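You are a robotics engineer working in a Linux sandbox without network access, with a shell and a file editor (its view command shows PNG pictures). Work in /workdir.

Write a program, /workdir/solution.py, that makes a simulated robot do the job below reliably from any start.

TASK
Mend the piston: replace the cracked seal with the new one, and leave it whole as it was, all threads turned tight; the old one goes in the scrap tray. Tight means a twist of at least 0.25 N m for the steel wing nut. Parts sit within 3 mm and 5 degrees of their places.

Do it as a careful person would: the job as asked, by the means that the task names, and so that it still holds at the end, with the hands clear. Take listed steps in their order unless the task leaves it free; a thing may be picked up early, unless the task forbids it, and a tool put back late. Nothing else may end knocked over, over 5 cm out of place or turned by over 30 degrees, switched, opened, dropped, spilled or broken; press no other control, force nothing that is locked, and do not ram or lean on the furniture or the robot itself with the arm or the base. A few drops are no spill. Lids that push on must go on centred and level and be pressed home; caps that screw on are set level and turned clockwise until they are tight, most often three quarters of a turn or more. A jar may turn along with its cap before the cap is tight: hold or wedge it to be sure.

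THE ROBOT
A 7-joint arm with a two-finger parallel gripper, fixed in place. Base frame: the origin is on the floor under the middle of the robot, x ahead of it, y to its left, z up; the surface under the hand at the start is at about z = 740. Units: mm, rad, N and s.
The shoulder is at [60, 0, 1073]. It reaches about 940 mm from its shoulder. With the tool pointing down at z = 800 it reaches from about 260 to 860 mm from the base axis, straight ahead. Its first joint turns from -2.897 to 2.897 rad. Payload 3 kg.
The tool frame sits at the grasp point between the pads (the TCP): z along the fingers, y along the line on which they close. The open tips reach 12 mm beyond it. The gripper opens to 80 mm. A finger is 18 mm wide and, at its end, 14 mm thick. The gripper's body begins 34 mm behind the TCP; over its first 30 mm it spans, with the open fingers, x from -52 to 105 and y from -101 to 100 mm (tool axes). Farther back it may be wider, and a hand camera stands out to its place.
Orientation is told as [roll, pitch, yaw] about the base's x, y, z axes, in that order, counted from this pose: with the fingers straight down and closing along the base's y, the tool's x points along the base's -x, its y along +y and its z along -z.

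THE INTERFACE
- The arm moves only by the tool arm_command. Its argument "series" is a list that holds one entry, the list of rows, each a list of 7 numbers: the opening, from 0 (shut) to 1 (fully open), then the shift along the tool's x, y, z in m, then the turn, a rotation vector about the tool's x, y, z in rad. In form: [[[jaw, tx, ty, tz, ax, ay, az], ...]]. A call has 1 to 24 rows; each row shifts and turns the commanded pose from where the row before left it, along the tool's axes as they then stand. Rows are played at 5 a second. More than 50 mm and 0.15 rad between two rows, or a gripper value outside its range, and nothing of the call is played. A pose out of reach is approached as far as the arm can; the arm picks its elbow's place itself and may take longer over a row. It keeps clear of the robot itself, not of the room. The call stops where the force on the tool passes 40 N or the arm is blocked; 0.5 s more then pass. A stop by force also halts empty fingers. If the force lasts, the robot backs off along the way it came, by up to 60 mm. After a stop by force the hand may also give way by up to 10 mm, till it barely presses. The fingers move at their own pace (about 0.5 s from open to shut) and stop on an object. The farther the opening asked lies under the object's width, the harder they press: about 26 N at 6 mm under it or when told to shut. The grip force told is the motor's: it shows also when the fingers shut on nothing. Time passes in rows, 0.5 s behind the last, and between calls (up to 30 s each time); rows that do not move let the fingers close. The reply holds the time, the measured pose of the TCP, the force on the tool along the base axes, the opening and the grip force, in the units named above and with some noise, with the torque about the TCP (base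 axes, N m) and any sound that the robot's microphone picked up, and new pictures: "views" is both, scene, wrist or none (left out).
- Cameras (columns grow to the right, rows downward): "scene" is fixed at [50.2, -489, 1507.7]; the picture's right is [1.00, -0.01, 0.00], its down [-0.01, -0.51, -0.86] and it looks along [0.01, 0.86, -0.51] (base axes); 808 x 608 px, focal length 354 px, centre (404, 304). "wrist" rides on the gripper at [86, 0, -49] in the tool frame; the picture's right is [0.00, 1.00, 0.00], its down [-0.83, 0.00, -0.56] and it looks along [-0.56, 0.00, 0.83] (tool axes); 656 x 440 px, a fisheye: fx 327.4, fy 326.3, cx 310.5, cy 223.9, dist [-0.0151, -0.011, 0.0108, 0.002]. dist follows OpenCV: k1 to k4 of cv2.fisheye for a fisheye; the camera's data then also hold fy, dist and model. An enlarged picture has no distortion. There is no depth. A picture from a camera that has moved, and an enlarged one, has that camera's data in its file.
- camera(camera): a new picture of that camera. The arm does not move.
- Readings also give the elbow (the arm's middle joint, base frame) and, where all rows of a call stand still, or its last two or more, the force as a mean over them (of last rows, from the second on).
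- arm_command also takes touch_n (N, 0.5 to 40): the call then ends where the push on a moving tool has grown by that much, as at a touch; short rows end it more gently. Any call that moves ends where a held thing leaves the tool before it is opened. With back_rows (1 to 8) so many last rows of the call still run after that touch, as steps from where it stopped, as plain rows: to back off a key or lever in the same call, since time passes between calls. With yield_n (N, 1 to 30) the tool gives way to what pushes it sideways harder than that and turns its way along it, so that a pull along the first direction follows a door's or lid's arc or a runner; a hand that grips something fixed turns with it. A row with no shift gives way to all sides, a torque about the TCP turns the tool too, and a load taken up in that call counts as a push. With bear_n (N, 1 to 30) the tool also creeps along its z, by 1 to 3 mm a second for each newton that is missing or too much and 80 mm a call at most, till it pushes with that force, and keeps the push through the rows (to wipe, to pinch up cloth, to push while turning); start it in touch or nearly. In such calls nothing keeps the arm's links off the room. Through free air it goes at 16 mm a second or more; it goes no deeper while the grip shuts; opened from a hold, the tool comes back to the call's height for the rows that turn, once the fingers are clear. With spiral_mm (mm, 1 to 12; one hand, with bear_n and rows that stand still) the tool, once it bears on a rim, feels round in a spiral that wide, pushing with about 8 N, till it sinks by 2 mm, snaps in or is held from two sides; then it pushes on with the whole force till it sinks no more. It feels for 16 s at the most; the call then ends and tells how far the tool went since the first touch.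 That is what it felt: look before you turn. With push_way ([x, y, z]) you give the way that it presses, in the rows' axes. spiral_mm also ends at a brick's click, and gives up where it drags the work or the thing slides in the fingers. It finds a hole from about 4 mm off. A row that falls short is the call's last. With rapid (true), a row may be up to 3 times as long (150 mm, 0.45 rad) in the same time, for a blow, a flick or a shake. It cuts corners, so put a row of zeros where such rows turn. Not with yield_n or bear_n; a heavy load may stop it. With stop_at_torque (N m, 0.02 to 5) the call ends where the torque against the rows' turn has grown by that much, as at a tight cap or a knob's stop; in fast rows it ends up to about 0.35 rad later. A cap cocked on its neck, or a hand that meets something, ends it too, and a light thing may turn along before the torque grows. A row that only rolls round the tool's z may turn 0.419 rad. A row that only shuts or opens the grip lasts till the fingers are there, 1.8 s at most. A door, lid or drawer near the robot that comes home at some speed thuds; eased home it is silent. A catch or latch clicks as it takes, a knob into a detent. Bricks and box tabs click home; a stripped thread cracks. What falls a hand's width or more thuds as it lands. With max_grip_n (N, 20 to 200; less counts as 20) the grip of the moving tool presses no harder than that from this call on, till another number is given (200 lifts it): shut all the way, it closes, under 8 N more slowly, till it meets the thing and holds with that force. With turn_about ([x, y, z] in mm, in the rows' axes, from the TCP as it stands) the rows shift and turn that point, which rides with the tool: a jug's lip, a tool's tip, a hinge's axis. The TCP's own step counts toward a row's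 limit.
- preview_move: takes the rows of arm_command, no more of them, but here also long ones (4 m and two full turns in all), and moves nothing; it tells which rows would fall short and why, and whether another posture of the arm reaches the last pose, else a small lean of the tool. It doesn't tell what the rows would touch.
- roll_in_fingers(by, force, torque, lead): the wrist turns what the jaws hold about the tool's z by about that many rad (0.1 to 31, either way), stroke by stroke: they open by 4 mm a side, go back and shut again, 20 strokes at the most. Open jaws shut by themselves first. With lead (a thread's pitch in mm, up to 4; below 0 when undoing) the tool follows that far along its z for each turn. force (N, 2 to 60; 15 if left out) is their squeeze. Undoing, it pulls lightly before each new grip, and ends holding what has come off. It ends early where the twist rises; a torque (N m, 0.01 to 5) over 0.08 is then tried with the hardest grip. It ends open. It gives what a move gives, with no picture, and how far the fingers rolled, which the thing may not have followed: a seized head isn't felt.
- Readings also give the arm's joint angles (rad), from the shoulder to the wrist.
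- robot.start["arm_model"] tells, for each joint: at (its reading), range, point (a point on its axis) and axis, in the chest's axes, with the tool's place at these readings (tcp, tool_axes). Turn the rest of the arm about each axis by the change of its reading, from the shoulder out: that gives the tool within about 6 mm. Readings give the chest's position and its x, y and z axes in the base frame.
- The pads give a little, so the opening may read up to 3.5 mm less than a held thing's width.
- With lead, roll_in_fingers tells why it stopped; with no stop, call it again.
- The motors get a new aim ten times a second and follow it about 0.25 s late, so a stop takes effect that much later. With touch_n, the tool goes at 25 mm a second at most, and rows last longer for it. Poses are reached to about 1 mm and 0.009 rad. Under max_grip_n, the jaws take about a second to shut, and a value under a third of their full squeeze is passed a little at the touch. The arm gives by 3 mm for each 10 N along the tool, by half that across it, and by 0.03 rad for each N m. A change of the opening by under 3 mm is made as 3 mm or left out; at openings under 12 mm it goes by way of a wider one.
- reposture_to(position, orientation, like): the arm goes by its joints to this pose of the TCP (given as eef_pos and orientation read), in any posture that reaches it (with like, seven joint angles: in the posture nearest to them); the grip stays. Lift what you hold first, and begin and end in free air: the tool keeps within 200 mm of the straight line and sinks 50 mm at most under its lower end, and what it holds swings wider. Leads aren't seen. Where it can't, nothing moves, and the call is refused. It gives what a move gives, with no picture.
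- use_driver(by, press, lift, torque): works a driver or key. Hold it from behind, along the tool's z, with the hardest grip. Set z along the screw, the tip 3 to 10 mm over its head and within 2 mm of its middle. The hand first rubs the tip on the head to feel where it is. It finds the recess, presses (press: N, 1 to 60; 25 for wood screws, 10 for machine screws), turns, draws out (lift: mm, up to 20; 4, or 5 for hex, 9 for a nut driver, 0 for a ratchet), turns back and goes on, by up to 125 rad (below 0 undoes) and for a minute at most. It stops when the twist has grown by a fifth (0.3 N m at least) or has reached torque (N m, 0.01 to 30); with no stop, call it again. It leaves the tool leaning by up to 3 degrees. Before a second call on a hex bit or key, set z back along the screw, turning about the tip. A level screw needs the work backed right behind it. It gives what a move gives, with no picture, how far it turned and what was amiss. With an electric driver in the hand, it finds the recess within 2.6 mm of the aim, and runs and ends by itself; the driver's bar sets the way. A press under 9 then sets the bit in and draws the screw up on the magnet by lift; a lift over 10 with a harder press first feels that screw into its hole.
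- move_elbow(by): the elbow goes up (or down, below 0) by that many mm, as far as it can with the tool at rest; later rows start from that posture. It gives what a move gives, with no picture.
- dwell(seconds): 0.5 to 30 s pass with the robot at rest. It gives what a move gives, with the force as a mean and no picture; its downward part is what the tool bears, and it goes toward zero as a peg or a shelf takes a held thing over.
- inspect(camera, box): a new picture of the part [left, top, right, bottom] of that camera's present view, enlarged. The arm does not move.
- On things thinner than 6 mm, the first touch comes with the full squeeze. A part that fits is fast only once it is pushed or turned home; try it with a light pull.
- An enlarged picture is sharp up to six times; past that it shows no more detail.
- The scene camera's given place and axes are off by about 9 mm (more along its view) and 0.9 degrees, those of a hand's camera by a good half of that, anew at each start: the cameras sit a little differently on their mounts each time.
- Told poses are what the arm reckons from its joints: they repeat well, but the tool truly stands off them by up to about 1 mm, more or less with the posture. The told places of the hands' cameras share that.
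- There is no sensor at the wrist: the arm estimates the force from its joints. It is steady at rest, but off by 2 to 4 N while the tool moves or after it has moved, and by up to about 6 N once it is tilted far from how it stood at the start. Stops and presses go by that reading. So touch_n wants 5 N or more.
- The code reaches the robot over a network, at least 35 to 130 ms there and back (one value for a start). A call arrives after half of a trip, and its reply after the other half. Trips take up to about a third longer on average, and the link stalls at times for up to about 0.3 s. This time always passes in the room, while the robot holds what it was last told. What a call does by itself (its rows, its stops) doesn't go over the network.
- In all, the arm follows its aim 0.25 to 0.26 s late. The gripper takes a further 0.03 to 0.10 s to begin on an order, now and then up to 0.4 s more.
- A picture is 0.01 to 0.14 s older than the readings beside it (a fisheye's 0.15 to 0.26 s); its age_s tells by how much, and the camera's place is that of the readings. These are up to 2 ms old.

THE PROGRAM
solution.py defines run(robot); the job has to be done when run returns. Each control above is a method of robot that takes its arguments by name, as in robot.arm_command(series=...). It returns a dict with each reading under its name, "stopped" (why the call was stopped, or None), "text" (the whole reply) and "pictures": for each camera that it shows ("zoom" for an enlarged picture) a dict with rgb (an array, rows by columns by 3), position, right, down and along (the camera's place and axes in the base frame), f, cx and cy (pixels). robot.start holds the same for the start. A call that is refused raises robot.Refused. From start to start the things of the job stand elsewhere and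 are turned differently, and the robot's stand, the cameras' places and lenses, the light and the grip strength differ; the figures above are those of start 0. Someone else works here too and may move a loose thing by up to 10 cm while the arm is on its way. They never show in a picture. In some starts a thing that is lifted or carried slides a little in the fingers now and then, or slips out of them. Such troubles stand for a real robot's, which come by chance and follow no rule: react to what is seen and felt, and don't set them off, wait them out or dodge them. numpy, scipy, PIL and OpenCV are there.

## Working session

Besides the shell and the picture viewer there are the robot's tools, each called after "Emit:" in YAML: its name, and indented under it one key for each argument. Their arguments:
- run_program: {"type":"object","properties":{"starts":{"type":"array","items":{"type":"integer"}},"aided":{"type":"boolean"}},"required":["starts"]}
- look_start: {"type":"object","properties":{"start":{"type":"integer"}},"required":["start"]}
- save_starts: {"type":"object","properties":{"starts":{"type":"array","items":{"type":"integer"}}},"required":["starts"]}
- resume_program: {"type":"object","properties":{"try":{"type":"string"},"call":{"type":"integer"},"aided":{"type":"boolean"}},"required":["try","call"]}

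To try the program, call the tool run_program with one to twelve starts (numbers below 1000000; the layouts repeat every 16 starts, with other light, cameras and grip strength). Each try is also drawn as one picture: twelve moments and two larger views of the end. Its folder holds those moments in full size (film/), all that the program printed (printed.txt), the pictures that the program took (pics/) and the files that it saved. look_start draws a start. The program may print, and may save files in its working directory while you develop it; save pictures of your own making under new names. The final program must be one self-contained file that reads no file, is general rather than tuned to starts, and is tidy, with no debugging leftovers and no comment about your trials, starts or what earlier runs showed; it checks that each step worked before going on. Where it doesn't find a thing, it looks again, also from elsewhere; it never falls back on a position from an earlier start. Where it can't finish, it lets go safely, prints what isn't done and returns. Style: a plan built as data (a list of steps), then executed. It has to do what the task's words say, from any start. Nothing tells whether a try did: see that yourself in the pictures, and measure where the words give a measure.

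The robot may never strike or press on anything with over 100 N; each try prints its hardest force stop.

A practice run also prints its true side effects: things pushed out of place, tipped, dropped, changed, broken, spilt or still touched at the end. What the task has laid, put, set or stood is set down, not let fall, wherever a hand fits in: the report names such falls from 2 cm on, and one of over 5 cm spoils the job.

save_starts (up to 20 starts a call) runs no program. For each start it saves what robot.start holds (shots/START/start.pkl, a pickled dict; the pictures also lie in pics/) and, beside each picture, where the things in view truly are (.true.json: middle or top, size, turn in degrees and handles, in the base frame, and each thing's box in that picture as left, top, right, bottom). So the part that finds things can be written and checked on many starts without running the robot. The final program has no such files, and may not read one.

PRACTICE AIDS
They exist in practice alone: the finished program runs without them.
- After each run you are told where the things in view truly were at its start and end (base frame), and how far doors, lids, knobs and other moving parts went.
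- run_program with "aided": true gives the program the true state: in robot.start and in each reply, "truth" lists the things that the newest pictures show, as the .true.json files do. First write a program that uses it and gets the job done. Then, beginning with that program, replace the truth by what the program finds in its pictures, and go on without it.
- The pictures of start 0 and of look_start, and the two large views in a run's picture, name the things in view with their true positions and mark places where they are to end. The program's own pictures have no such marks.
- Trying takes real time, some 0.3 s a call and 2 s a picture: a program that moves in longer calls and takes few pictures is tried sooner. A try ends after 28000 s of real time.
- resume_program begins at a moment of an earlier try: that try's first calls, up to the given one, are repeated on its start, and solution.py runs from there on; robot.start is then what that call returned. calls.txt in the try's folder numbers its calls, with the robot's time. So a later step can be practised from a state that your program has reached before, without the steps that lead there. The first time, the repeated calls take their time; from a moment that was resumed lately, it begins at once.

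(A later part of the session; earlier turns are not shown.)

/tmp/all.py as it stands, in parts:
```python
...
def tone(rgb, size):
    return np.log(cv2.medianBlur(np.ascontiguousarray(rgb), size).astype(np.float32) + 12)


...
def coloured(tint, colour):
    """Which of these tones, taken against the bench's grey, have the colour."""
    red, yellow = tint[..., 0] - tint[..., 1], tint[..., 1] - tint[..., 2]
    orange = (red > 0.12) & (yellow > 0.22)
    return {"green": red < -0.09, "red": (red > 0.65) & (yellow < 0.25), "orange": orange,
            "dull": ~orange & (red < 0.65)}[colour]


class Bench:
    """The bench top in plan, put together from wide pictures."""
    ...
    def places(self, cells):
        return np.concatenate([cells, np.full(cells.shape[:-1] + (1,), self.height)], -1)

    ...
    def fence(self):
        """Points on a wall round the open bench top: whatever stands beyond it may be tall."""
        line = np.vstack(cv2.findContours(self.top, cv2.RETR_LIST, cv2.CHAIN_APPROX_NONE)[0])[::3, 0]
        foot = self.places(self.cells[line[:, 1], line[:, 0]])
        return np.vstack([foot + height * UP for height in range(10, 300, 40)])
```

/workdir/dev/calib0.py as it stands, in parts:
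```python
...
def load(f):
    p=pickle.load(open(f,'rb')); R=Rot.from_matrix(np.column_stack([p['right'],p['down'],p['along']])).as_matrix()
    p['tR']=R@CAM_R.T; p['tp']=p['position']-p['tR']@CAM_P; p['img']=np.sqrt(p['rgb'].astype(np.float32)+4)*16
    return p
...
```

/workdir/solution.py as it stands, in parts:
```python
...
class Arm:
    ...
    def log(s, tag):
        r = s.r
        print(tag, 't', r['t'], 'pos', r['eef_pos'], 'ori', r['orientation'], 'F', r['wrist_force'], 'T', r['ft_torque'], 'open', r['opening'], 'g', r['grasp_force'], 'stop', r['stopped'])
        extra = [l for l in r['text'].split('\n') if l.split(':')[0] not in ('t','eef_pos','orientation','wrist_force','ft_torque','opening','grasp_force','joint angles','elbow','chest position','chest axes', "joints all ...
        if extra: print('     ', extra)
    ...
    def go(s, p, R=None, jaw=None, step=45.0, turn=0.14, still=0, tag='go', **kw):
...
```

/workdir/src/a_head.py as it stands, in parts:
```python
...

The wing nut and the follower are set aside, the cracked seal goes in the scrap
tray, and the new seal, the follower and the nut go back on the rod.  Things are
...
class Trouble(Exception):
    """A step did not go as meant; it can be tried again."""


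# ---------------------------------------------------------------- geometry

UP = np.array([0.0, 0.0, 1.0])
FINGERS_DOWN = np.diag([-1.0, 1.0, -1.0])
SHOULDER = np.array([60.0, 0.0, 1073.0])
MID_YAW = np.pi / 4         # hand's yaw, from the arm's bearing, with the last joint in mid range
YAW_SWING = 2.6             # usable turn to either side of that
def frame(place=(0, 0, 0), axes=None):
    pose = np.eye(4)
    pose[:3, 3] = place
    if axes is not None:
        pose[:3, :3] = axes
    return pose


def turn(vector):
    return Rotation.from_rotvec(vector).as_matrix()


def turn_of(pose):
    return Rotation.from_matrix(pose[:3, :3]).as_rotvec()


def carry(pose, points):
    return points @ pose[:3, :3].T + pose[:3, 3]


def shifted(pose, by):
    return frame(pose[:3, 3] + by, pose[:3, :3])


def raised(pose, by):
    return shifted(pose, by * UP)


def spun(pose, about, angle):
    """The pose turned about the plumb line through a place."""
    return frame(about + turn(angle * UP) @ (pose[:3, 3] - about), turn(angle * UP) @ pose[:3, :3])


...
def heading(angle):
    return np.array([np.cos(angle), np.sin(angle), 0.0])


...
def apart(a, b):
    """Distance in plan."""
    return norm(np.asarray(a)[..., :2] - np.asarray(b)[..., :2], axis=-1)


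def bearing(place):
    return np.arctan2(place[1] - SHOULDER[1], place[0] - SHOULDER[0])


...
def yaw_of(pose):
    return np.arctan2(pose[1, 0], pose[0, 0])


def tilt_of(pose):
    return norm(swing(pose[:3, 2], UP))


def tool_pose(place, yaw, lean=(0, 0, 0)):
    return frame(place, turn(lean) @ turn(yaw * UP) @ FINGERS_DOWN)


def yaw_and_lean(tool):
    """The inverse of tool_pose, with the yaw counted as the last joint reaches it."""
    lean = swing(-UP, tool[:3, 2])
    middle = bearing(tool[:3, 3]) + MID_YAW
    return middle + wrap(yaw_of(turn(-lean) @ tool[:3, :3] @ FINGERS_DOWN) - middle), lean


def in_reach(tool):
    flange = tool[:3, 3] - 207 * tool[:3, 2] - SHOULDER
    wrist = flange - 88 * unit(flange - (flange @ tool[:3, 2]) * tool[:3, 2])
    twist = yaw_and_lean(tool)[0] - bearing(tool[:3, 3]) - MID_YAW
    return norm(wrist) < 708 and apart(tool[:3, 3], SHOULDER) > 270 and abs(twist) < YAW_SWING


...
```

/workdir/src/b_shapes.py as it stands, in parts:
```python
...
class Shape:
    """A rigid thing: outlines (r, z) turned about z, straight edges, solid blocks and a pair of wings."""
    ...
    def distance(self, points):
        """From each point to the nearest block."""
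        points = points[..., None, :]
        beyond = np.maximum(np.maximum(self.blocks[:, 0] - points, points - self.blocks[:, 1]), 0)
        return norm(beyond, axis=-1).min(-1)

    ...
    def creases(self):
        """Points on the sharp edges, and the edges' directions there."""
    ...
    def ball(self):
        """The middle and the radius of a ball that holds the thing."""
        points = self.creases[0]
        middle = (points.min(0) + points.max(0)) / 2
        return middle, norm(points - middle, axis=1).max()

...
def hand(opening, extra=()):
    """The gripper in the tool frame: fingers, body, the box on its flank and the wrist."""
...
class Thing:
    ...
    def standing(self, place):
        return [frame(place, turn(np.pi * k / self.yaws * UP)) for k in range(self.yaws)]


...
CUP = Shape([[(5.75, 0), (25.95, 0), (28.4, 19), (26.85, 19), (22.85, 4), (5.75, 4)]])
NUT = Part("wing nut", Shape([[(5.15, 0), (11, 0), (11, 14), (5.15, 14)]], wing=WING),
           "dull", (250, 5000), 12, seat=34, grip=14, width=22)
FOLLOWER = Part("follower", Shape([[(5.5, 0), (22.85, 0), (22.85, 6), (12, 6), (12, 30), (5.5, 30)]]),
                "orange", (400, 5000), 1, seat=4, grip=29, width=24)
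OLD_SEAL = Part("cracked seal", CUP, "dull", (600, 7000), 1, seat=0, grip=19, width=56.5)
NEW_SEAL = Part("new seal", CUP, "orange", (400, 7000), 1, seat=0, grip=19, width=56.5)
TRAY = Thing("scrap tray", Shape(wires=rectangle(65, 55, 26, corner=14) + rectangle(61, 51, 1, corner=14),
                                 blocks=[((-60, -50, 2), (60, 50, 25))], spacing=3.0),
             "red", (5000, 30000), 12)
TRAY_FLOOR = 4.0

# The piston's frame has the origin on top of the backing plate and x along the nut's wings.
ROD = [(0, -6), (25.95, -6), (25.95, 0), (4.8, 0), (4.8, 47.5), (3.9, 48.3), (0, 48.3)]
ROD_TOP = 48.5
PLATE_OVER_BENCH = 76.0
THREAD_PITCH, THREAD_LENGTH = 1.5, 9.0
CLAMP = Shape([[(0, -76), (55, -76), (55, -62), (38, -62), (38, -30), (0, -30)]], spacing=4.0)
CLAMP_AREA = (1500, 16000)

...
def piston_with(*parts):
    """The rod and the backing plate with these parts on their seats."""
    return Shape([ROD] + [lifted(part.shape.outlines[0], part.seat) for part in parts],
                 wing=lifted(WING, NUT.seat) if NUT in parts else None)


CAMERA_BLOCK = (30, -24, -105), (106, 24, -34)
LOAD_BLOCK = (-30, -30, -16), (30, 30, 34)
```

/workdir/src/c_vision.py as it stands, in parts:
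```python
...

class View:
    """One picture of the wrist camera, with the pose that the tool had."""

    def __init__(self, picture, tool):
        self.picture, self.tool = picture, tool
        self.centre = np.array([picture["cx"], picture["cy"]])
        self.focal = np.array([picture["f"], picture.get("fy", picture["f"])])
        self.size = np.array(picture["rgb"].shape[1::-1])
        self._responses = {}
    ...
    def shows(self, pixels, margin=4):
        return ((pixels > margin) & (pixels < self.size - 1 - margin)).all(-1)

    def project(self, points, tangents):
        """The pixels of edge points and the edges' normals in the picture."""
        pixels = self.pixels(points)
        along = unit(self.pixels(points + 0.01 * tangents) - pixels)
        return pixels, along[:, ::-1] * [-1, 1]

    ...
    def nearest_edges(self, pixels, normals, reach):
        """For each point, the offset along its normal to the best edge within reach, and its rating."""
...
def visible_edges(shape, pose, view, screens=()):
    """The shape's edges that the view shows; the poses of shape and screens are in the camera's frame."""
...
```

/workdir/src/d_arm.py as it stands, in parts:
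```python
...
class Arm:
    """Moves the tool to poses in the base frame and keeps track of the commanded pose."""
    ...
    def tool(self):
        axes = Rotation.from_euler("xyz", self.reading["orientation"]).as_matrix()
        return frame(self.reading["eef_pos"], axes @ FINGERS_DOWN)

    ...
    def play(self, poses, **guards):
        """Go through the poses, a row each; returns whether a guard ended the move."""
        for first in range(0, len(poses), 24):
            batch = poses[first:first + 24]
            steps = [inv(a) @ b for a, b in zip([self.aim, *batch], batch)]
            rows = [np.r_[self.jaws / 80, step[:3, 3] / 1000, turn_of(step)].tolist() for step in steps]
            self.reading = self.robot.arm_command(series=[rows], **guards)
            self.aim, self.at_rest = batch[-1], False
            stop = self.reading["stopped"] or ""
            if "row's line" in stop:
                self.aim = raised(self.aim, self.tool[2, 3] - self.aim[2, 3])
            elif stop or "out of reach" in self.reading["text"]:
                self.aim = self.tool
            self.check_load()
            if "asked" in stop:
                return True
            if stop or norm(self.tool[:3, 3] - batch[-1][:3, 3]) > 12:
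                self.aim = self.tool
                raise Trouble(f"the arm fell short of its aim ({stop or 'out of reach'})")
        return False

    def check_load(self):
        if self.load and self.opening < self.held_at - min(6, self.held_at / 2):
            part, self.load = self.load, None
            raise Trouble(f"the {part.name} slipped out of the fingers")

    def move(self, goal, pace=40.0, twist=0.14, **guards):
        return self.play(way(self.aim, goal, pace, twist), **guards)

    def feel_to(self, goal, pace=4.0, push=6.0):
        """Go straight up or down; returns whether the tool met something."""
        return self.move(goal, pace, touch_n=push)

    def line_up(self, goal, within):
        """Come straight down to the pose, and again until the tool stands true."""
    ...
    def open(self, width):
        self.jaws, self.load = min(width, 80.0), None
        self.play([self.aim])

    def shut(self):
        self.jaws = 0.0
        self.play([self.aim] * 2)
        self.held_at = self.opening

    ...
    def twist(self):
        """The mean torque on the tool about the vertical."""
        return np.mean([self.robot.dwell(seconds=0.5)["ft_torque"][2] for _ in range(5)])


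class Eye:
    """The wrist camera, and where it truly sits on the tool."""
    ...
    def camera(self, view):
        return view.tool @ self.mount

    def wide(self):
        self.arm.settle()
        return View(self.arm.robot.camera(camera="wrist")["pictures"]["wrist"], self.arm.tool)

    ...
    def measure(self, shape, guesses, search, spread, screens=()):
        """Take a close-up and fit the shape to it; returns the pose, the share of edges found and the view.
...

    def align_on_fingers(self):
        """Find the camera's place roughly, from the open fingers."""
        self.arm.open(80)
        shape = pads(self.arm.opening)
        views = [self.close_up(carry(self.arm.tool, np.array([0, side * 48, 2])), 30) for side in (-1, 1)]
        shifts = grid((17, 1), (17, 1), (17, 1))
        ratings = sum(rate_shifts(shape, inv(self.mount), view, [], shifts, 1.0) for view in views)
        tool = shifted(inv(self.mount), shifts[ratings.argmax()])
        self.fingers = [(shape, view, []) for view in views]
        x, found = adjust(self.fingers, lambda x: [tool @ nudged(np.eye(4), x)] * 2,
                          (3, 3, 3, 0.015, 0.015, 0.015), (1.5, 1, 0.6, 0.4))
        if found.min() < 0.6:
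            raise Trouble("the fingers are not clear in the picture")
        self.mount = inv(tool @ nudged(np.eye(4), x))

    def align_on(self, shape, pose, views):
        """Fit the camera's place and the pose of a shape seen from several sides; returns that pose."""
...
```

View /tmp/v.png

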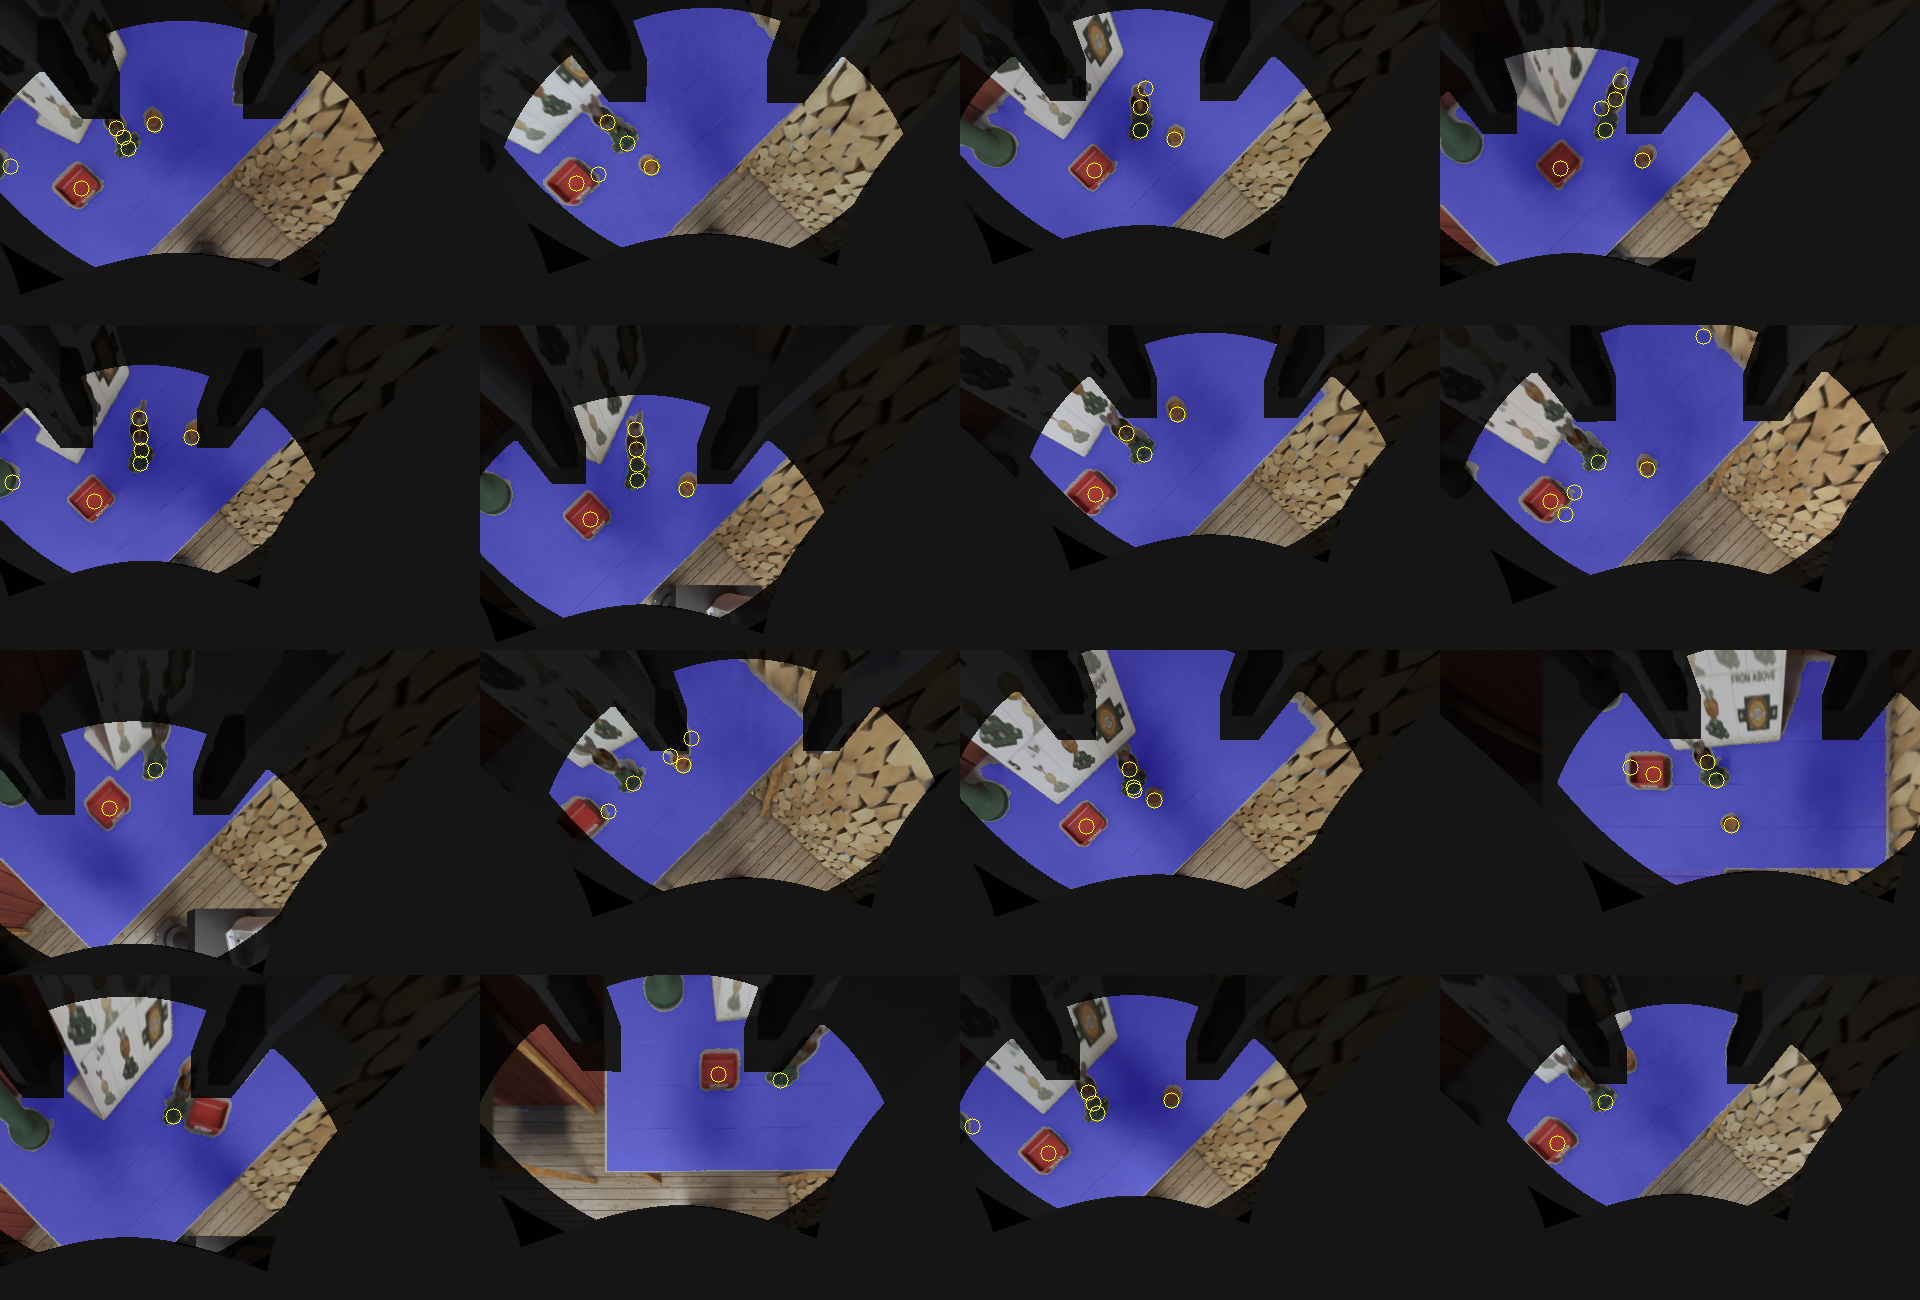

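```bash
cd /workdir; python3 - <<'E'
s=open('src/a_head.py').read()
s=s.replace('''    """A step did not go as meant; it can be tried again."""
''','''    """A step did not go as meant; it can be tried again."""


class Slip(Trouble):
    def __init__(self, part):
        super().__init__(f"the {part.name} slipped out of the fingers")
        self.part = part
''')
open('src/a_head.py','w').write(s)
s=open('src/d_arm.py').read()
s=s.replace('''            raise Trouble(f"the {part.name} slipped out of the fingers")''','''            raise Slip(part)''')
open('src/d_arm.py','w').write(s)
E
cat > src/f_scene.py <<'E'
# ------------------------------------------------- finding things and room

class Scene:
    """What stands where, how to look at it and where the hand fits in."""

    def __init__(self, arm):
        self.arm, self.eye, self.bench = arm, Eye(arm), Bench()
        self.piston = None
        self.stack = [OLD_SEAL, FOLLOWER, NUT]      # the parts on the rod
        self.poses = {}                             # where things were last seen
        self.in_hand = None                         # the load's pose in the tool frame

    # Getting about

    def rise(self):
        missing = self.bench.height + 180 - self.arm.aim[2, 3]
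        if missing > 1:
            self.arm.move(raised(self.arm.aim, missing), pace=25)

    def fly(self, goal):
        """Go to the pose: up, across and down, unless it is next to the present one."""
        if apart(self.arm.aim[:3, 3], goal[:3, 3]) > 8 or norm(turn_of(inv(self.arm.aim) @ goal)) > 0.15:
            self.rise()
            above = raised(goal, max(self.bench.height + 180 - goal[2, 3], 0))
            self.arm.move(above, pace=30 if self.arm.load else 45)
        if norm(self.arm.aim - goal) > 0.01:
            self.arm.move(goal, pace=25)

    def obstacles(self, near, apart_from):
        """Points on all that stands near a place, and plumb below them."""
        bodies = [(thing.shape, pose) for thing, pose in self.poses.items()
                  if thing not in (apart_from, self.arm.load, *self.stack)]
        bodies += [(piston_with(*self.stack), self.piston), (CLAMP, self.piston)]
        points = np.vstack([carry(pose, shape.creases[0][::3]) for shape, pose in bodies])
        points = np.vstack([points - depth * UP for depth in range(0, 130, 16)] + [self.bench.fence()])
        return points[(points[:, 2] > self.bench.height) & (apart(points, near) < 260)]

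    def roomiest(self, tools, opening, apart_from=None):
        """The best of these tool poses to come down to, and the hand's clearance there."""
        tools = [tool for tool in tools if in_reach(tool) and in_reach(raised(tool, 100))]
        if not tools:
            return None, 0.0
        body = hand(opening, [CAMERA_BLOCK])
        points = self.obstacles(tools[0][:3, 3], apart_from)
        rooms = [body.distance(carry(inv(tool), points)).min(initial=30) for tool in tools]

        def merit(k):
            yaw, lean = yaw_and_lean(tools[k])
            return 6 * np.sqrt(rooms[k]) - 25 * norm(lean) - 2 * abs(yaw - bearing(tools[k][:3, 3]))

        best = max(range(len(tools)), key=merit)
        return tools[best], rooms[best]

    def free_spot(self):
        """A place on the bare bench, in easy reach and well clear of everything."""
        cells, room = self.bench.cells, self.bench.room()
        for thing, pose in self.poses.items():
            if thing not in (self.arm.load, *self.stack):
                room = np.minimum(room, apart(cells, pose[:3, 3]) - thing.shape.ball[1])
        gap, radius = apart(cells, self.piston[:3, 3]), apart(cells, SHOULDER)
        merit = (np.minimum(room, 130) - 0.1 * gap - 0.6 * np.maximum(240 - gap, 0)
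                 - np.maximum(abs(radius - 550) - 110, 0))
        best = np.unravel_index(merit.argmax(), merit.shape)
        if room[best] < 45:
            raise Trouble("there is no free place on the bench")
        return self.bench.places(cells[best])

    # Looking

    def vantage(self, place, back, height, yaw=0.0, lean=0.0):
        """A tool pose that far back from a place and over the bench, with the yaw from the arm's bearing."""
        angle = bearing(place)
        radius = max(apart(place, SHOULDER) - back, 350)
        return tool_pose([*(SHOULDER + radius * heading(angle))[:2], self.bench.height + height],
                         angle + yaw, -lean * heading(angle + np.pi / 2))

    def lookouts(self):
        """Poses from which the whole bench is seen."""
        middle = bearing((self.arm.tool if self.piston is None else self.piston)[:3, 3])
        return [self.vantage(SHOULDER + radius * heading(np.clip(middle + side, -1.4, 1.4)), 0, 350, lean=lean)
                for side, radius, lean in ((0.4, 430, 0.3), (-0.4, 430, 0.3), (-0.2, 600, 0.1),
                                           (0.2, 600, 0.1), (0.9, 400, 0.2), (-0.9, 400, 0.2))]

    def look_round(self, lookout=None):
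        if lookout is not None:
            self.fly(lookout)
        view = self.eye.wide()
        screens = [(hand(self.arm.opening, [LOAD_BLOCK] if self.arm.load else []), view.tool)]
        if self.piston is not None:
            screens.append((piston_bounds(*self.stack), self.piston))
        self.bench.take_in(view, self.eye.camera(view), screens)

    def screens(self, apart_from=None):
        """What may hide a thing in a close-up."""
        screens = [(piston_with(*(part for part in self.stack if part is not apart_from)), self.piston)]
        if self.arm.load:
            screens.append((self.arm.load.shape, self.arm.tool @ self.in_hand))
        return screens

    def find_piston(self):
        """Try each green patch on the bench for the clamp with the piston on it."""
        for lookout in [None, *self.lookouts()]:
            self.look_round(lookout)
            for spot in sorted(self.bench.spots("green", CLAMP_AREA), key=lambda spot: apart(spot, SHOULDER)):
                self.fly(self.vantage(spot, 190, 290))
                self.eye.align_on_fingers()
                self.look_round()
                spot = min(self.bench.spots("green", CLAMP_AREA), key=lambda seen: apart(seen, spot), default=spot)
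                guesses = NUT.standing(spot + PLATE_OVER_BENCH * UP)
                pose, share, _ = self.eye.measure(piston_with(*self.stack), guesses, (30, 15, 3), SHIFT_AND_YAW)
                if share > 0.4:
                    return self.gauge_piston(pose)
        raise Trouble("the piston is nowhere to be seen")

    def gauge_piston(self, pose):
        """Measure the piston from several sides, which also tells the camera's true place."""
        shape, poses, views = piston_with(*self.stack), [], []
        for back, height, yaw, lean in ((20, 200, 0, 0), (0, 190, -1.5, 0), (0, 190, 1.5, 0), (50, 165, 0, 0.5)):
            self.bench.height = pose[2, 3] - PLATE_OVER_BENCH
            self.arm.move(self.vantage(pose[:3, 3], back, height, yaw, lean))
            guesses = [pose] if poses else NUT.standing(pose[:3, 3])
            pose, share, view = self.eye.measure(shape, guesses, (9, 9, 1.5), SHIFT_AND_YAW)
            if share < 0.5:
                raise Trouble("the piston is not clear in the picture")
            poses.append(pose)
            views.append(view)
        pose = frame(np.mean([seen[:3, 3] for seen in poses[:3]], 0), pose[:3, :3])
        self.piston = self.eye.align_on(shape, pose, views)
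        self.bench.height = self.piston[2, 3] - PLATE_OVER_BENCH
        self.poses.update({part: self.seat(part) for part in self.stack})

    def seat(self, part):
        return raised(self.piston, part.seat)

    def check_rod(self):
        """Measure the rod's place anew from the arm's present posture."""
        pose, share, _ = self.eye.measure(piston_with(*self.stack), [self.piston], (1, 0, 1),
                                          (1, 1, 0.3, 0, 0, 0), self.screens()[1:])
        if share < 0.45:
            raise Trouble("the piston is not as it should be")
        self.piston = pose

    def see_on_rod(self, part, guesses, span):
        """The part's pose, if the camera shows it on the rod within span of the guesses' height."""
        guesses = [frame([*self.piston[:2, 3], guess[2, 3]], guess[:3, :3]) for guess in guesses]
        pose, share, view = self.eye.measure(part.shape, guesses, (0, span, 1), (0.3, 0.3, 2, 0, 0, 0.2),
                                             self.screens(apart_from=part))
        return pose if share > 0.5 and self.has_colour(part, pose, view) else None

    def has_colour(self, thing, pose, view):
        """Tells the two seals apart."""
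        if thing.shape is not CUP:
            return True
        wall = carry(inv(self.eye.camera(view)) @ pose, CUP.creases[0] * [0.85, 0.85, 0.5] + 5 * UP)
        pixels = view.pixels(wall)
        column, row = pixels[view.shows(pixels)].astype(int).T
        orange = coloured(tone(view.picture["rgb"], 5)[row, column] - self.bench.grey, "orange").mean()
        return (orange > 0.4) == (thing.colour == "orange")

    def recognise(self, thing, guesses, span):
        """The thing's pose, if a close-up shows it on the bench within span of the guesses."""
        step = max(1.5, span / 10)
        pose, share, view = self.eye.measure(thing.shape, guesses, (span, 3, step), SHIFT_AND_YAW, self.screens())
        if share > 0.55 and self.has_colour(thing, pose, view):
            self.poses[thing] = pose
            return pose
        return None

    def leads(self, thing):
        """Places to look for a thing: where it was, then patches of its colour, seen from more and more sides."""
        last = self.poses.get(thing, self.piston)[:3, 3]
        if thing in self.poses:
            yield last
        others = [pose[:3, 3] for other, pose in self.poses.items() if other not in (thing, TRAY)]
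        for lookout in [None, *self.lookouts()]:
            self.look_round(lookout)
            spots = [spot for spot in self.bench.spots(thing.colour, thing.area) if apart(spot, SHOULDER) < 900]
            yield from sorted(spots, key=lambda spot: (any(apart(spot, other) < 30 for other in others),
                                                       apart(spot, last)))[:3]

    def locate(self, thing):
        """Find a loose thing and measure its pose."""
        for place in self.leads(thing):
            vantages = [self.vantage(place, back, 180) for back in range(0, 240, 30)]
            vantage, _ = self.roomiest(vantages, 80, thing)
            if vantage is not None:
                self.fly(vantage)
                pose = self.recognise(thing, thing.standing(self.bench.places(place[:2])), 22)
                if pose is not None:
                    return pose
        raise Trouble(f"the {thing.name} is nowhere to be seen")

    def check_grip(self):
        """Measure how the load sits in the fingers."""
        part, tool = self.arm.load, self.arm.tool
        pitched = [frame(axes=turn([0, pitch, 0])) @ self.in_hand for pitch in np.arange(-0.6, 0.61, 0.1)]
        for guesses, search in (([self.in_hand], (3, 3, 1)), (pitched, (10, 14, 2))):
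            pose, share, view = self.eye.measure(part.shape, [tool @ guess for guess in guesses], search,
                                                 (2, 2, 2, 0.03, 0.03, 0.1))
            if share > 0.6:
                break
        if share < 0.45:
            raise Trouble(f"the {part.name} is not clear in the fingers")
        self.in_hand = inv(view.tool) @ pose


E
cat > src/g_job.py <<'E'
# ----------------------------------------------------------------- the job

LEANS = (0, -0.12, -0.24, -0.36, -0.48, 0.15, 0.3)  # about the line on which the fingers close
SWING_OPENING = 66.0                                # lets the fingers pass the nut's wings
TIGHT = 0.5                                         # N m


def yaws_at(place, wings=None):
    """The hand's yaws to choose from: along the wings, or else any."""
    return wings + np.pi * np.arange(-2, 3) if wings is not None else bearing(place) + np.arange(-7, 14) * np.pi / 12


class Job(Scene):
    """The steps of the repair.  Each can be begun again after trouble."""

    def grasp(self, part, pose, grip, width):
        """Come down round a part and shut the fingers on it."""
        self.arm.line_up(raised(grip, 32), within=1.0)
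        if self.arm.feel_to(grip, push=8):
            raise Trouble(f"the fingers met something on their way to the {part.name}")
        self.arm.shut()
        if not max(width - 5, 0.6) < self.arm.opening < width + 3:
            raise Trouble(f"the fingers did not get hold of the {part.name}")
        self.arm.load, self.in_hand = part, inv(self.arm.tool) @ pose

    def choose_grip(self, part, pose):
        """The tool pose, the opening to come with and the width to expect; a hemmed-in seal goes by its wall."""
        place = pose[:3, 3] + part.grip * UP
        yaws = yaws_at(place, yaw_of(pose) if part is NUT else None)
        holds = [(part.width, (0,), spare) for spare in (22, 10)]
        if part.shape is CUP:
            holds.append((WALL_THICKNESS, (-WALL_RADIUS, WALL_RADIUS), 14))
        for width, offsets, spare in holds:
            grips = [tool_pose(place + offset * heading(yaw + np.pi / 2), yaw, lean * heading(yaw + np.pi / 2))
                     for yaw, lean, offset in product(yaws, LEANS, offsets)]
            grip, room = self.roomiest(grips, width + spare, apart_from=part)
            if room > 7:
                return grip, width + spare, width
        raise Trouble(f"the hand does not fit in at the {part.name}")

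    def pick_up(self, part):
        """Take a loose part from the bench."""
        pose = self.locate(part)
        grip, opening, width = self.choose_grip(part, pose)
        self.arm.open(opening)
        self.fly(raised(grip, 42))
        seen = self.recognise(part, [pose], 5)
        if seen is None:
            raise Trouble(f"the {part.name} is no longer where it was")
        self.grasp(part, seen, shifted(grip, seen[:3, 3] - pose[:3, 3]), width)
        self.rise()
        if width != part.width:
            self.set_aside(part)
            self.pick_up(part)

    def take_off(self, part):
        """Take the topmost part off the rod."""
        if part is NUT:
            self.unscrew()
        else:
            seat = self.seat(part)
            grip = tool_pose(seat[:3, 3] + part.grip * UP, bearing(seat[:3, 3]))
            self.arm.open(part.width + 22)
            self.fly(raised(grip, 60))
            self.check_rod()
            self.grasp(part, self.seat(part), shifted(grip, self.seat(part)[:3, 3] - seat[:3, 3]), part.width)
        self.stack.remove(part)
        foot = (self.arm.aim @ self.in_hand)[2, 3]
        if self.arm.feel_to(raised(self.arm.aim, self.piston[2, 3] + ROD_TOP + 6 - foot), push=15):
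            self.stack.append(part)
            self.arm.open(part.width + 22)
            raise Trouble(f"the {part.name} does not come off the rod")
        self.rise()

    def hold(self, part):
        if self.arm.load is not part:
            (self.take_off if part in self.stack else self.pick_up)(part)

    def placing(self, place, yaw):
        """The tool pose, with this yaw, that has the load upright with its foot at a place."""
        tool = frame(place) @ inv(self.in_hand)
        return spun(tool, place, yaw - yaw_and_lean(tool)[0])

    def foot_height(self):
        return (self.arm.tool @ self.in_hand)[2, 3]

    def set_down(self, place):
        """Stand the load on the bench or in the tray, and let go."""
        part = self.arm.load
        opening = self.arm.opening + 10
        goal, room = self.roomiest([self.placing(place, yaw) for yaw in yaws_at(place)], opening)
        if room < 2:
            raise Trouble(f"the hand does not fit in where the {part.name} is to go")
        self.fly(raised(goal, 40))
        self.check_grip()
        goal = self.placing(place, yaw_and_lean(goal)[0])
        self.arm.move(raised(goal, 10), pace=10)
        self.arm.feel_to(raised(goal, -6), pace=3)
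        if abs(self.foot_height() - place[2]) > 4:
            raise Trouble(f"the {part.name} did not come down where it should")
        self.poses[part] = self.arm.tool @ self.in_hand
        self.arm.open(opening)
        self.arm.move(raised(self.arm.aim, 45), pace=12)

    def set_aside(self, part):
        self.hold(part)
        spot = self.free_spot()
        for _ in range(3):
            self.fly(self.vantage(spot, 0, 200))
            self.look_round()
            if self.bench.room().flat[apart(self.bench.cells, spot).argmin()] > 60:
                break
            spot = self.free_spot()
        self.check_grip()
        self.set_down(spot)
        if self.recognise(part, part.standing(spot), 6) is None:
            raise Trouble(f"the {part.name} does not stand where it was put")

    def in_tray(self, part):
        """Whether a look from above shows the part in the tray."""
        tray = self.locate(TRAY)
        pose = self.recognise(part, part.standing(tray[:3, 3] + TRAY_FLOOR * UP), 36)
        return pose is not None and (abs((inv(tray) @ pose)[:2, 3]) < 45).all()

    def scrap(self, part):
        self.hold(part)
        self.check_grip()
        self.set_down(self.locate(TRAY)[:3, 3] + TRAY_FLOOR * UP)
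        if not self.in_tray(part):
            raise Trouble(f"the {part.name} is not in the tray")

    def fit(self, part):
        """Put a part over the rod and down to its seat; the nut goes as far as its thread."""
        if part in self.stack and self.arm.load is None:
            self.confirm_seat(part)
            return
        self.hold(part)
        self.check_grip()
        rest = part.seat + (THREAD_LENGTH if part is NUT else 0)
        top = self.piston[:3, 3] + ROD_TOP * UP
        yaws = yaws_at(top, yaw_of(self.piston) + WING_LEAD if part is NUT else None)
        goal, _ = self.roomiest([self.placing(top + 40 * UP, yaw) for yaw in yaws], self.arm.opening)
        if goal is None:
            raise Trouble("the rod is out of reach")
        yaw = yaw_and_lean(goal)[0]
        self.fly(goal)
        self.check_rod()
        for _ in range(4):
            self.arm.line_up(self.placing(self.piston[:3, 3] + (ROD_TOP + 6) * UP, yaw), within=0.3)
            self.check_grip()
            if apart((self.arm.tool @ self.in_hand)[:3, 3], self.piston[:3, 3]) < 0.45:
                break
        self.arm.feel_to(self.placing(self.piston[:3, 3] + (rest - 4) * UP, yaw), pace=3)
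        if self.foot_height() > self.piston[2, 3] + rest + 2.5:
            raise Trouble(f"the {part.name} did not go down the rod")
        self.poses[part] = self.arm.tool @ self.in_hand
        self.stack.append(part)
        self.arm.open(SWING_OPENING if part is NUT else part.width + 22)
        self.confirm_seat(part)

    def confirm_seat(self, part):
        if part is NUT:
            return self.read_nut()
        self.arm.move(raised(self.arm.aim, 40), pace=12)
        pose = self.see_on_rod(part, [self.seat(part)], 4)
        if pose is None or abs(pose[2, 3] - self.seat(part)[2, 3]) > 2:
            raise Trouble(f"the {part.name} is not on its seat")

    # The wing nut

    def read_nut(self):
        """Measure the wings' heading; returns how far the nut stands over its seat."""
        last = self.poses[NUT]
        for guesses, span in (([last], 1), (NUT.standing(self.seat(NUT)[:3, 3] + 5 * UP), 9)):
            pose = self.see_on_rod(NUT, guesses, span)
            if pose is not None:
                self.poses[NUT] = pose
                return pose[2, 3] - self.seat(NUT)[2, 3]
        raise Trouble("the wing nut is not seen on the rod")

    def stroke(self, sense, twist, **guards):
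        """Grip the nut's hub and turn by half a turn at most: sense 1 undoes it, -1 does it up."""
        nut = self.poses[NUT]
        place = np.r_[self.piston[:2, 3], nut[2, 3] + NUT.grip]
        first = bearing(place) + MID_YAW - sense * (YAW_SWING - 0.05)
        used = sense * (yaw_of(nut) - first) % np.pi
        grip = tool_pose(place, first + sense * used)
        if norm(self.arm.aim[:3, 3] - place) < 5 and norm(yaw_and_lean(self.arm.aim)[1]) < 0.05:
            self.arm.move(grip, twist=0.145)
            self.arm.shut()
        else:
            self.fly(raised(grip, 42))
            self.grasp(NUT, nut, grip, NUT.width)
        self.arm.load = None
        angle = sense * min(np.pi, 2 * (YAW_SWING - 0.05) - used)
        goal = tool_pose(place + THREAD_PITCH * angle / (2 * np.pi) * UP, first + sense * used + angle)
        stopped = self.arm.move(goal, twist=twist, **guards)
        self.in_hand = inv(grip) @ nut
        self.poses[NUT] = self.arm.aim @ self.in_hand
        return stopped

    def over_nut(self):
        """Open the fingers with the nut in view; returns how far it stands over its seat."""
        self.arm.open(SWING_OPENING)
        if apart(self.arm.aim[:3, 3], self.piston[:3, 3]) > 5:
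            self.fly(self.vantage(self.piston[:3, 3], 0, 180))
        return self.read_nut()

    def unscrew(self):
        """Undo the nut till a light pull lifts it; it is then in the fingers."""
        for _ in range(24):
            height = self.over_nut()
            self.stroke(1, twist=0.145)
            if height > THREAD_LENGTH - 1.8:
                start = self.arm.aim
                if not self.arm.feel_to(raised(start, 5), pace=1.5, push=8):
                    self.arm.load = NUT
                    self.arm.check_load()
                    return
                self.arm.move(start)
        raise Trouble("the wing nut does not come loose")

    def tighten(self):
        """Run the nut down to its seat, then turn on in small steps till the twist is there."""
        for _ in range(24):
            height = self.over_nut()
            idle = self.arm.twist() if height < 2 else 0
            if self.stroke(-1, twist=0.131, stop_at_torque=0.4) and height < 2:
                for _ in range(12):
                    goal = spun(self.arm.aim, self.piston[:3, 3], -0.04)
                    if not in_reach(goal):
                        break
                    self.arm.move(goal)
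                    if self.arm.twist() - idle > TIGHT:
                        self.arm.open(SWING_OPENING)
                        return
        raise Trouble("the wing nut does not get tight")

    # Before and after

    def survey(self):
        for lookout in self.lookouts()[:2]:
            self.look_round(lookout)

    def inspect_piston(self):
        self.fly(self.vantage(self.piston[:3, 3], 0, 180))
        if abs(self.read_nut()) > 1.5:
            raise Trouble("the wing nut is not down on the follower")

    def stand_clear(self):
        self.fly(self.vantage(self.piston[:3, 3], 250, 330))

    def recover(self, trouble):
        """Free the hand and lift it clear, ready for another go."""
        if isinstance(trouble, Slip):
            self.poses[trouble.part] = frame(self.bench.places(self.arm.tool[:2, 3]))
        if self.arm.load is None and self.arm.jaws == 0:
            self.arm.open(self.arm.opening + 25)
        self.rise()

    def let_go(self):
        if self.arm.load:
            self.set_down(self.free_spot())
        self.rise()


E
cat > src/h_plan.py <<'E'
@dataclass(frozen=True)
class Step:
    what: str
    action: callable
    things: tuple = ()


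PLAN = [
    Step("find the piston", Job.find_piston),
    Step("look over the bench", Job.survey),
    Step("find the new seal", Job.locate, (NEW_SEAL,)),
    Step("find the scrap tray", Job.locate, (TRAY,)),
    Step("undo the wing nut and set it aside", Job.set_aside, (NUT,)),
    Step("take off the follower and set it aside", Job.set_aside, (FOLLOWER,)),
    Step("put the cracked seal in the scrap tray", Job.scrap, (OLD_SEAL,)),
    Step("put the new seal on the rod", Job.fit, (NEW_SEAL,)),
    Step("put the follower back", Job.fit, (FOLLOWER,)),
    Step("put the wing nut back", Job.fit, (NUT,)),
    Step("turn the wing nut tight", Job.tighten),
    Step("check the piston", Job.inspect_piston),
    Step("stand clear", Job.stand_clear),
]


def attempt(job, action, things=(), goes=6):
    """Do a step, beginning it again after trouble; returns the last trouble if it never went through."""
    trouble = None
    for _ in range(goes):
        try:
            if trouble:
                job.recover(trouble)
            action(job, *things)
            return None
        except (Trouble, job.arm.robot.Refused) as error:
            trouble = error
            print(f"Trouble: {trouble}.")
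    return trouble


def run(robot):
    job = Job(Arm(robot))
    for number, step in enumerate(PLAN):
        trouble = attempt(job, step.action, step.things)
        if trouble:
            attempt(job, Job.recover, (trouble,), goes=2)
            attempt(job, Job.let_go, goes=3)
            print("Not done:", "; ".join(left.what for left in PLAN[number:]) + ".")
            return
    print("The piston has its new seal, and the cracked one is in the scrap tray.")
E
python3 - <<'E'
s=open('/workdir/src/b_shapes.py').read()
s=s.replace('''CAMERA_BLOCK = (30''','''def piston_bounds(*parts):
    """Blocks that hold the clamp and the piston with these parts."""
    blocks = [((-28, -28, -76), (28, 28, 19 if parts else 0)), ((-5, -5, 0), (5, 5, ROD_TOP))]
    blocks += [((-r, -r, 0), (r, r, top)) for part, r, top in ((FOLLOWER, 12, 34), (NUT, 24, 62)) if part in parts]
    return Shape(blocks=blocks)


CAMERA_BLOCK = (30''')
s=s.replace("TRAY_FLOOR = 4.0\n","TRAY_FLOOR = 4.0\nWALL_RADIUS, WALL_THICKNESS = 27.2, 2.5     # of a seal, near its lip\n")
s=s.replace("THREAD_PITCH, THREAD_LENGTH = 1.5, 9.0\n","THREAD_PITCH, THREAD_LENGTH = 1.5, 9.0\nWING_LEAD = 0.45            # the nut turns this much past whole turns until it is tight\n")
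open('/workdir/src/b_shapes.py','w').write(s)
s=open('/workdir/src/c_vision.py').read()
s=s.replace("class View:","SHIFT_AND_YAW = (3, 3, 3, 0, 0, 0.2)    # how far a fit may move a thing that stands upright\n\n\nclass View:")
open('/workdir/src/c_vision.py','w').write(s)
# rows that only roll may be longer
s=open('/workdir/src/g_job.py').read()
s=s.replace("self.arm.move(grip, twist=0.145)","self.arm.move(grip)")
open('/workdir/src/g_job.py','w').write(s)
E
cat > dev/hook.py <<'E'


# ======== dev hook
import pickle, time, builtins, traceback
np.set_printoptions(suppress=True, linewidth=220, precision=2)
_L = open('log.txt', 'a'); _S = dict(n=0, job=None, truth={})
def log(*a):
    j = _S['job']; builtins.print('%6.1f' % (j.arm.reading['t'] if j else 0), *a, file=_L, flush=True)
def print(*a):
    builtins.print(*a); log('PRINT', *a)
def _ps(p):
    return 'None' if p is None else f"{p[:3,3]} yaw {np.degrees(yaw_of(p)):.1f} tilt {np.degrees(tilt_of(p)):.1f}"
def _overlay(view, camera, shape, pose, screens=()):
    ic = inv(camera); pts, t = visible_edges(shape, ic @ pose, view, [(b, ic @ p) for b, p in screens])
    im = view.picture['rgb'][..., ::-1].copy()
    if len(pts):
        px, n = view.project(carry(ic @ pose, pts), t @ (ic @ pose)[:3, :3].T); sc = view.focal[0] / (ic @ pose)[2, 3]
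        off, r = view.nearest_edges(px, n, max(.4 * sc, 1.5))
        for q, o, rr in zip(px, off, r): cv2.circle(im, tuple((q * 16).astype(int)), 22, (0, 255, 0) if rr > .2 and abs(o) < max(.3 * sc, 1) else (255, 0, 255), -1, cv2.LINE_AA, 4)
    return im
def _shname(shape):
    for n, s in (('cup', CUP), ('nut', NUT.shape), ('follower', FOLLOWER.shape), ('tray', TRAY.shape)):
        if s is shape: return n
    return 'piston%d' % len(shape.outlines)
_match = match
def match(shape, view, camera, guesses, shifts, step, spread, screens=()):
    t = time.process_time(); pose, share = _match(shape, view, camera, guesses, shifts, step, spread, screens); t = time.process_time() - t
    _S['n'] += 1; n = '%03d_%s' % (_S['n'], _shname(shape))
    log('  match', n, _ps(pose), 'share %.2f' % share, 'moved', pose[:3, 3] - guesses[0][:3, 3], 'cpu %.1f' % t)
    im = _overlay(view, camera, shape, pose, screens); cv2.putText(im, n + ' %.2f' % share, (5, 25), 0, .8, (255, 255, 0), 2)
    cv2.imwrite('m' + n + '.jpg', im)
    j = _S['job']
    pickle.dump(dict(picture={k: v for k, v in view.picture.items() if k != 'rgb'}, png=cv2.imencode('.png', view.picture['rgb'])[1], tool=view.tool, camera=camera, guesses=guesses, pose=pose, opening=j.arm.opening, piston=j.piston, stack=[p.name for p in j.stack], truth=_S['truth']), open('m' + n + '.pkl', 'wb'))
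    return pose, share
_take = Bench.take_in
def take_in(self, view, camera, screens):
    _take(self, view, camera, screens); _S['n'] += 1
    im = np.clip(np.exp(self.tint) * 128, 0, 255).astype(np.uint8)[..., ::-1].copy(); im[~self.seen] //= 6
    im[self.bare] = im[self.bare] * .6 + np.array([100, 0, 0])
    cv2.drawContours(im, cv2.findContours(self.top, cv2.RETR_LIST, cv2.CHAIN_APPROX_NONE)[0], -1, (0, 255, 255), 1)
    im = np.vstack([im[::-1, ::-1], np.zeros((440 - im.shape[0], im.shape[1], 3), np.uint8)])
    cv2.imwrite('w%03d.jpg' % _S['n'], np.hstack([view.picture['rgb'][..., ::-1], im])); log('  wide', _S['n'], view.tool[:3, 3])
    pickle.dump(dict(picture={k: v for k, v in view.picture.items() if k != 'rgb'}, png=cv2.imencode('.png', view.picture['rgb'])[1], tool=view.tool, camera=camera, opening=_S['job'].arm.opening), open('w%03d.pkl' % _S['n'], 'wb'))
Bench.take_in = take_in
def _wrap(cls, name, show=None):
    f = getattr(cls, name)
    def g(self, *a, **k):
        if show is None: log(name, *[getattr(x, 'name', '') for x in a])
        r = f(self, *a, **k)
        if show: log('  ' + name, show(self, a, r))
        return r
    setattr(cls, name, g)
for _n in ('pick_up', 'take_off', 'set_down', 'grasp', 'unscrew', 'confirm_seat', 'recover', 'in_tray'): _wrap(Job, _n)
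_mt = lambda e: np.r_[e.mount[:3, 3], 1000 * turn_of(e.mount @ inv(e._m0))]
_wrap(Eye, 'align_on_fingers', lambda s, a, r: _mt(s)); _wrap(Eye, 'align_on', lambda s, a, r: f'{_mt(s)} {_ps(r)}')
_wrap(Scene, 'roomiest', lambda s, a, r: 'none' if r[0] is None else f'{r[0][:3,3]} {np.hstack(yaw_and_lean(r[0]))} room {r[1]:.1f}')
_wrap(Scene, 'free_spot', lambda s, a, r: r); _wrap(Bench, 'spots', lambda s, a, r: f'{a[0]} {[p[:2].round().tolist() for p in r]}')
_wrap(Scene, 'check_grip', lambda s, a, r: f'{s.in_hand[:3,3]} axis {s.in_hand[:3,2]*1000}'); _wrap(Scene, 'has_colour', lambda s, a, r: r)
_wrap(Arm, 'twist', lambda s, a, r: '%.2f' % r)
_adjust = adjust
def adjust(sightings, *a):
    x, found = _adjust(sightings, *a)
    if len(sightings) > 1:
        log('  adjust', x, found)
        pickle.dump([dict(picture=v.picture, tool=v.tool) for _, v, _ in sightings], open('cal%d.pkl' % len(sightings), 'wb'))
    return x, found
class _Robot:
    def __init__(s, r): s._r = r; s.start = r.start; s.Refused = r.Refused; s.calls = 0
    def __getattr__(s, n):
        f = getattr(s._r, n)
        def g(**k):
            r = f(**k); s.calls += 1
            t = r.get('truth')
            if t:
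                t = t['things'] if isinstance(t, dict) else t
                for x in t:
                    if 'centre' in x:
                        v = (x['centre'], x['yaw'], x['tilt'])
                        if _S['truth'].get(x['name']) != v: log('      TRUE', x['name'], *v)
                        _S['truth'][x['name']] = v
            if n == 'arm_command':
                extra = [l for l in r['text'].split('\n') if l.split(':')[0] not in ('t', 'eef_pos', 'orientation', 'wrist_force', 'ft_torque', 'opening', 'grasp_force', 'joint angles', 'elbow', 'chest position', 'chest axes', 'mean force', "joints allow a turn about the tool's z of")]
                log('      #%d' % s.calls, len(k['series'][0]), {a: b for a, b in k.items() if a != 'series'} or '', r['eef_pos'], r['orientation'], 'F', r['wrist_force'], 'Tz', r['ft_torque'][2], 'o', r['opening'], [e[:110] for e in extra] or '')
            return r
        return g
_init = Scene.__init__
def _i(self, arm):
    _init(self, arm); _S['job'] = self; self.eye._m0 = self.eye.mount
Scene.__init__ = _i
_attempt = attempt
def attempt(job, action, things=(), goes=6):
    log('=== STEP', action.__name__, *[getattr(t, 'name', '') for t in things]); return _attempt(job, action, things, goes)
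_run = run
def run(robot):
    try: _run(_Robot(robot))
    except Exception: log(traceback.format_exc()); raise
    log('END')
E
cat > dev/build.sh <<'E'
#!/bin/bash
cd /workdir; cat src/*.py > /tmp/clean.py
if [ "$1" = final ]; then cp /tmp/clean.py solution.py; else cat /tmp/clean.py dev/hook.py $1 > solution.py; fi
python3 -c "exec(open('/workdir/solution.py').read().replace(\"open('log.txt', 'a')\",'None'))" && wc -l /tmp/clean.py
E
chmod +x dev/build.sh; dev/build.sh
```

```text
1249 /tmp/clean.py
```

```bash
cd /workdir; python3 - <<'E'
s=open('src/g_job.py').read()
s=s.replace('''            self.arm.move(grip)
            self.arm.shut()''','''            level = tool_pose(place, yaw_and_lean(self.arm.aim)[0])
            self.arm.play([level, *way(level, grip, 40, BRISK)])
            self.arm.shut()''')
s=s.replace('''        goal = tool_pose(place + THREAD_PITCH * angle / (2 * np.pi) * UP, first + sense * used + angle)
        stopped = self.arm.move(goal, twist=twist, **guards)
        self.in_hand = inv(grip) @ nut
        self.poses[NUT] = self.arm.aim @ self.in_hand
''','''        stopped = self.arm.move(spun(grip, place, angle), twist=twist, **guards)
        self.in_hand = inv(grip) @ nut
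        self.poses[NUT] = raised(self.arm.aim @ self.in_hand, THREAD_PITCH * angle / (2 * np.pi))
''')
s=s.replace("self.stroke(1, twist=0.145)","self.stroke(1, BRISK if height > 0.5 else GENTLE)")
s=s.replace("self.stroke(-1, twist=0.131, stop_at_torque=0.4)","self.stroke(-1, BRISK if height > 2 else GENTLE, stop_at_torque=0.4)")
s=s.replace("TIGHT = 0.5 ","BRISK, GENTLE = 0.4, 0.131                          # turn per row\nTIGHT = 0.5 ")
open('src/g_job.py','w').write(s)
s=open('src/d_arm.py').read()
s=s.replace("turn_of(step)].tolist()","turn_of(step)].round(7).tolist()")
open('src/d_arm.py','w').write(s)
E
dev/build.sh
```

```text
1250 /tmp/clean.py
```

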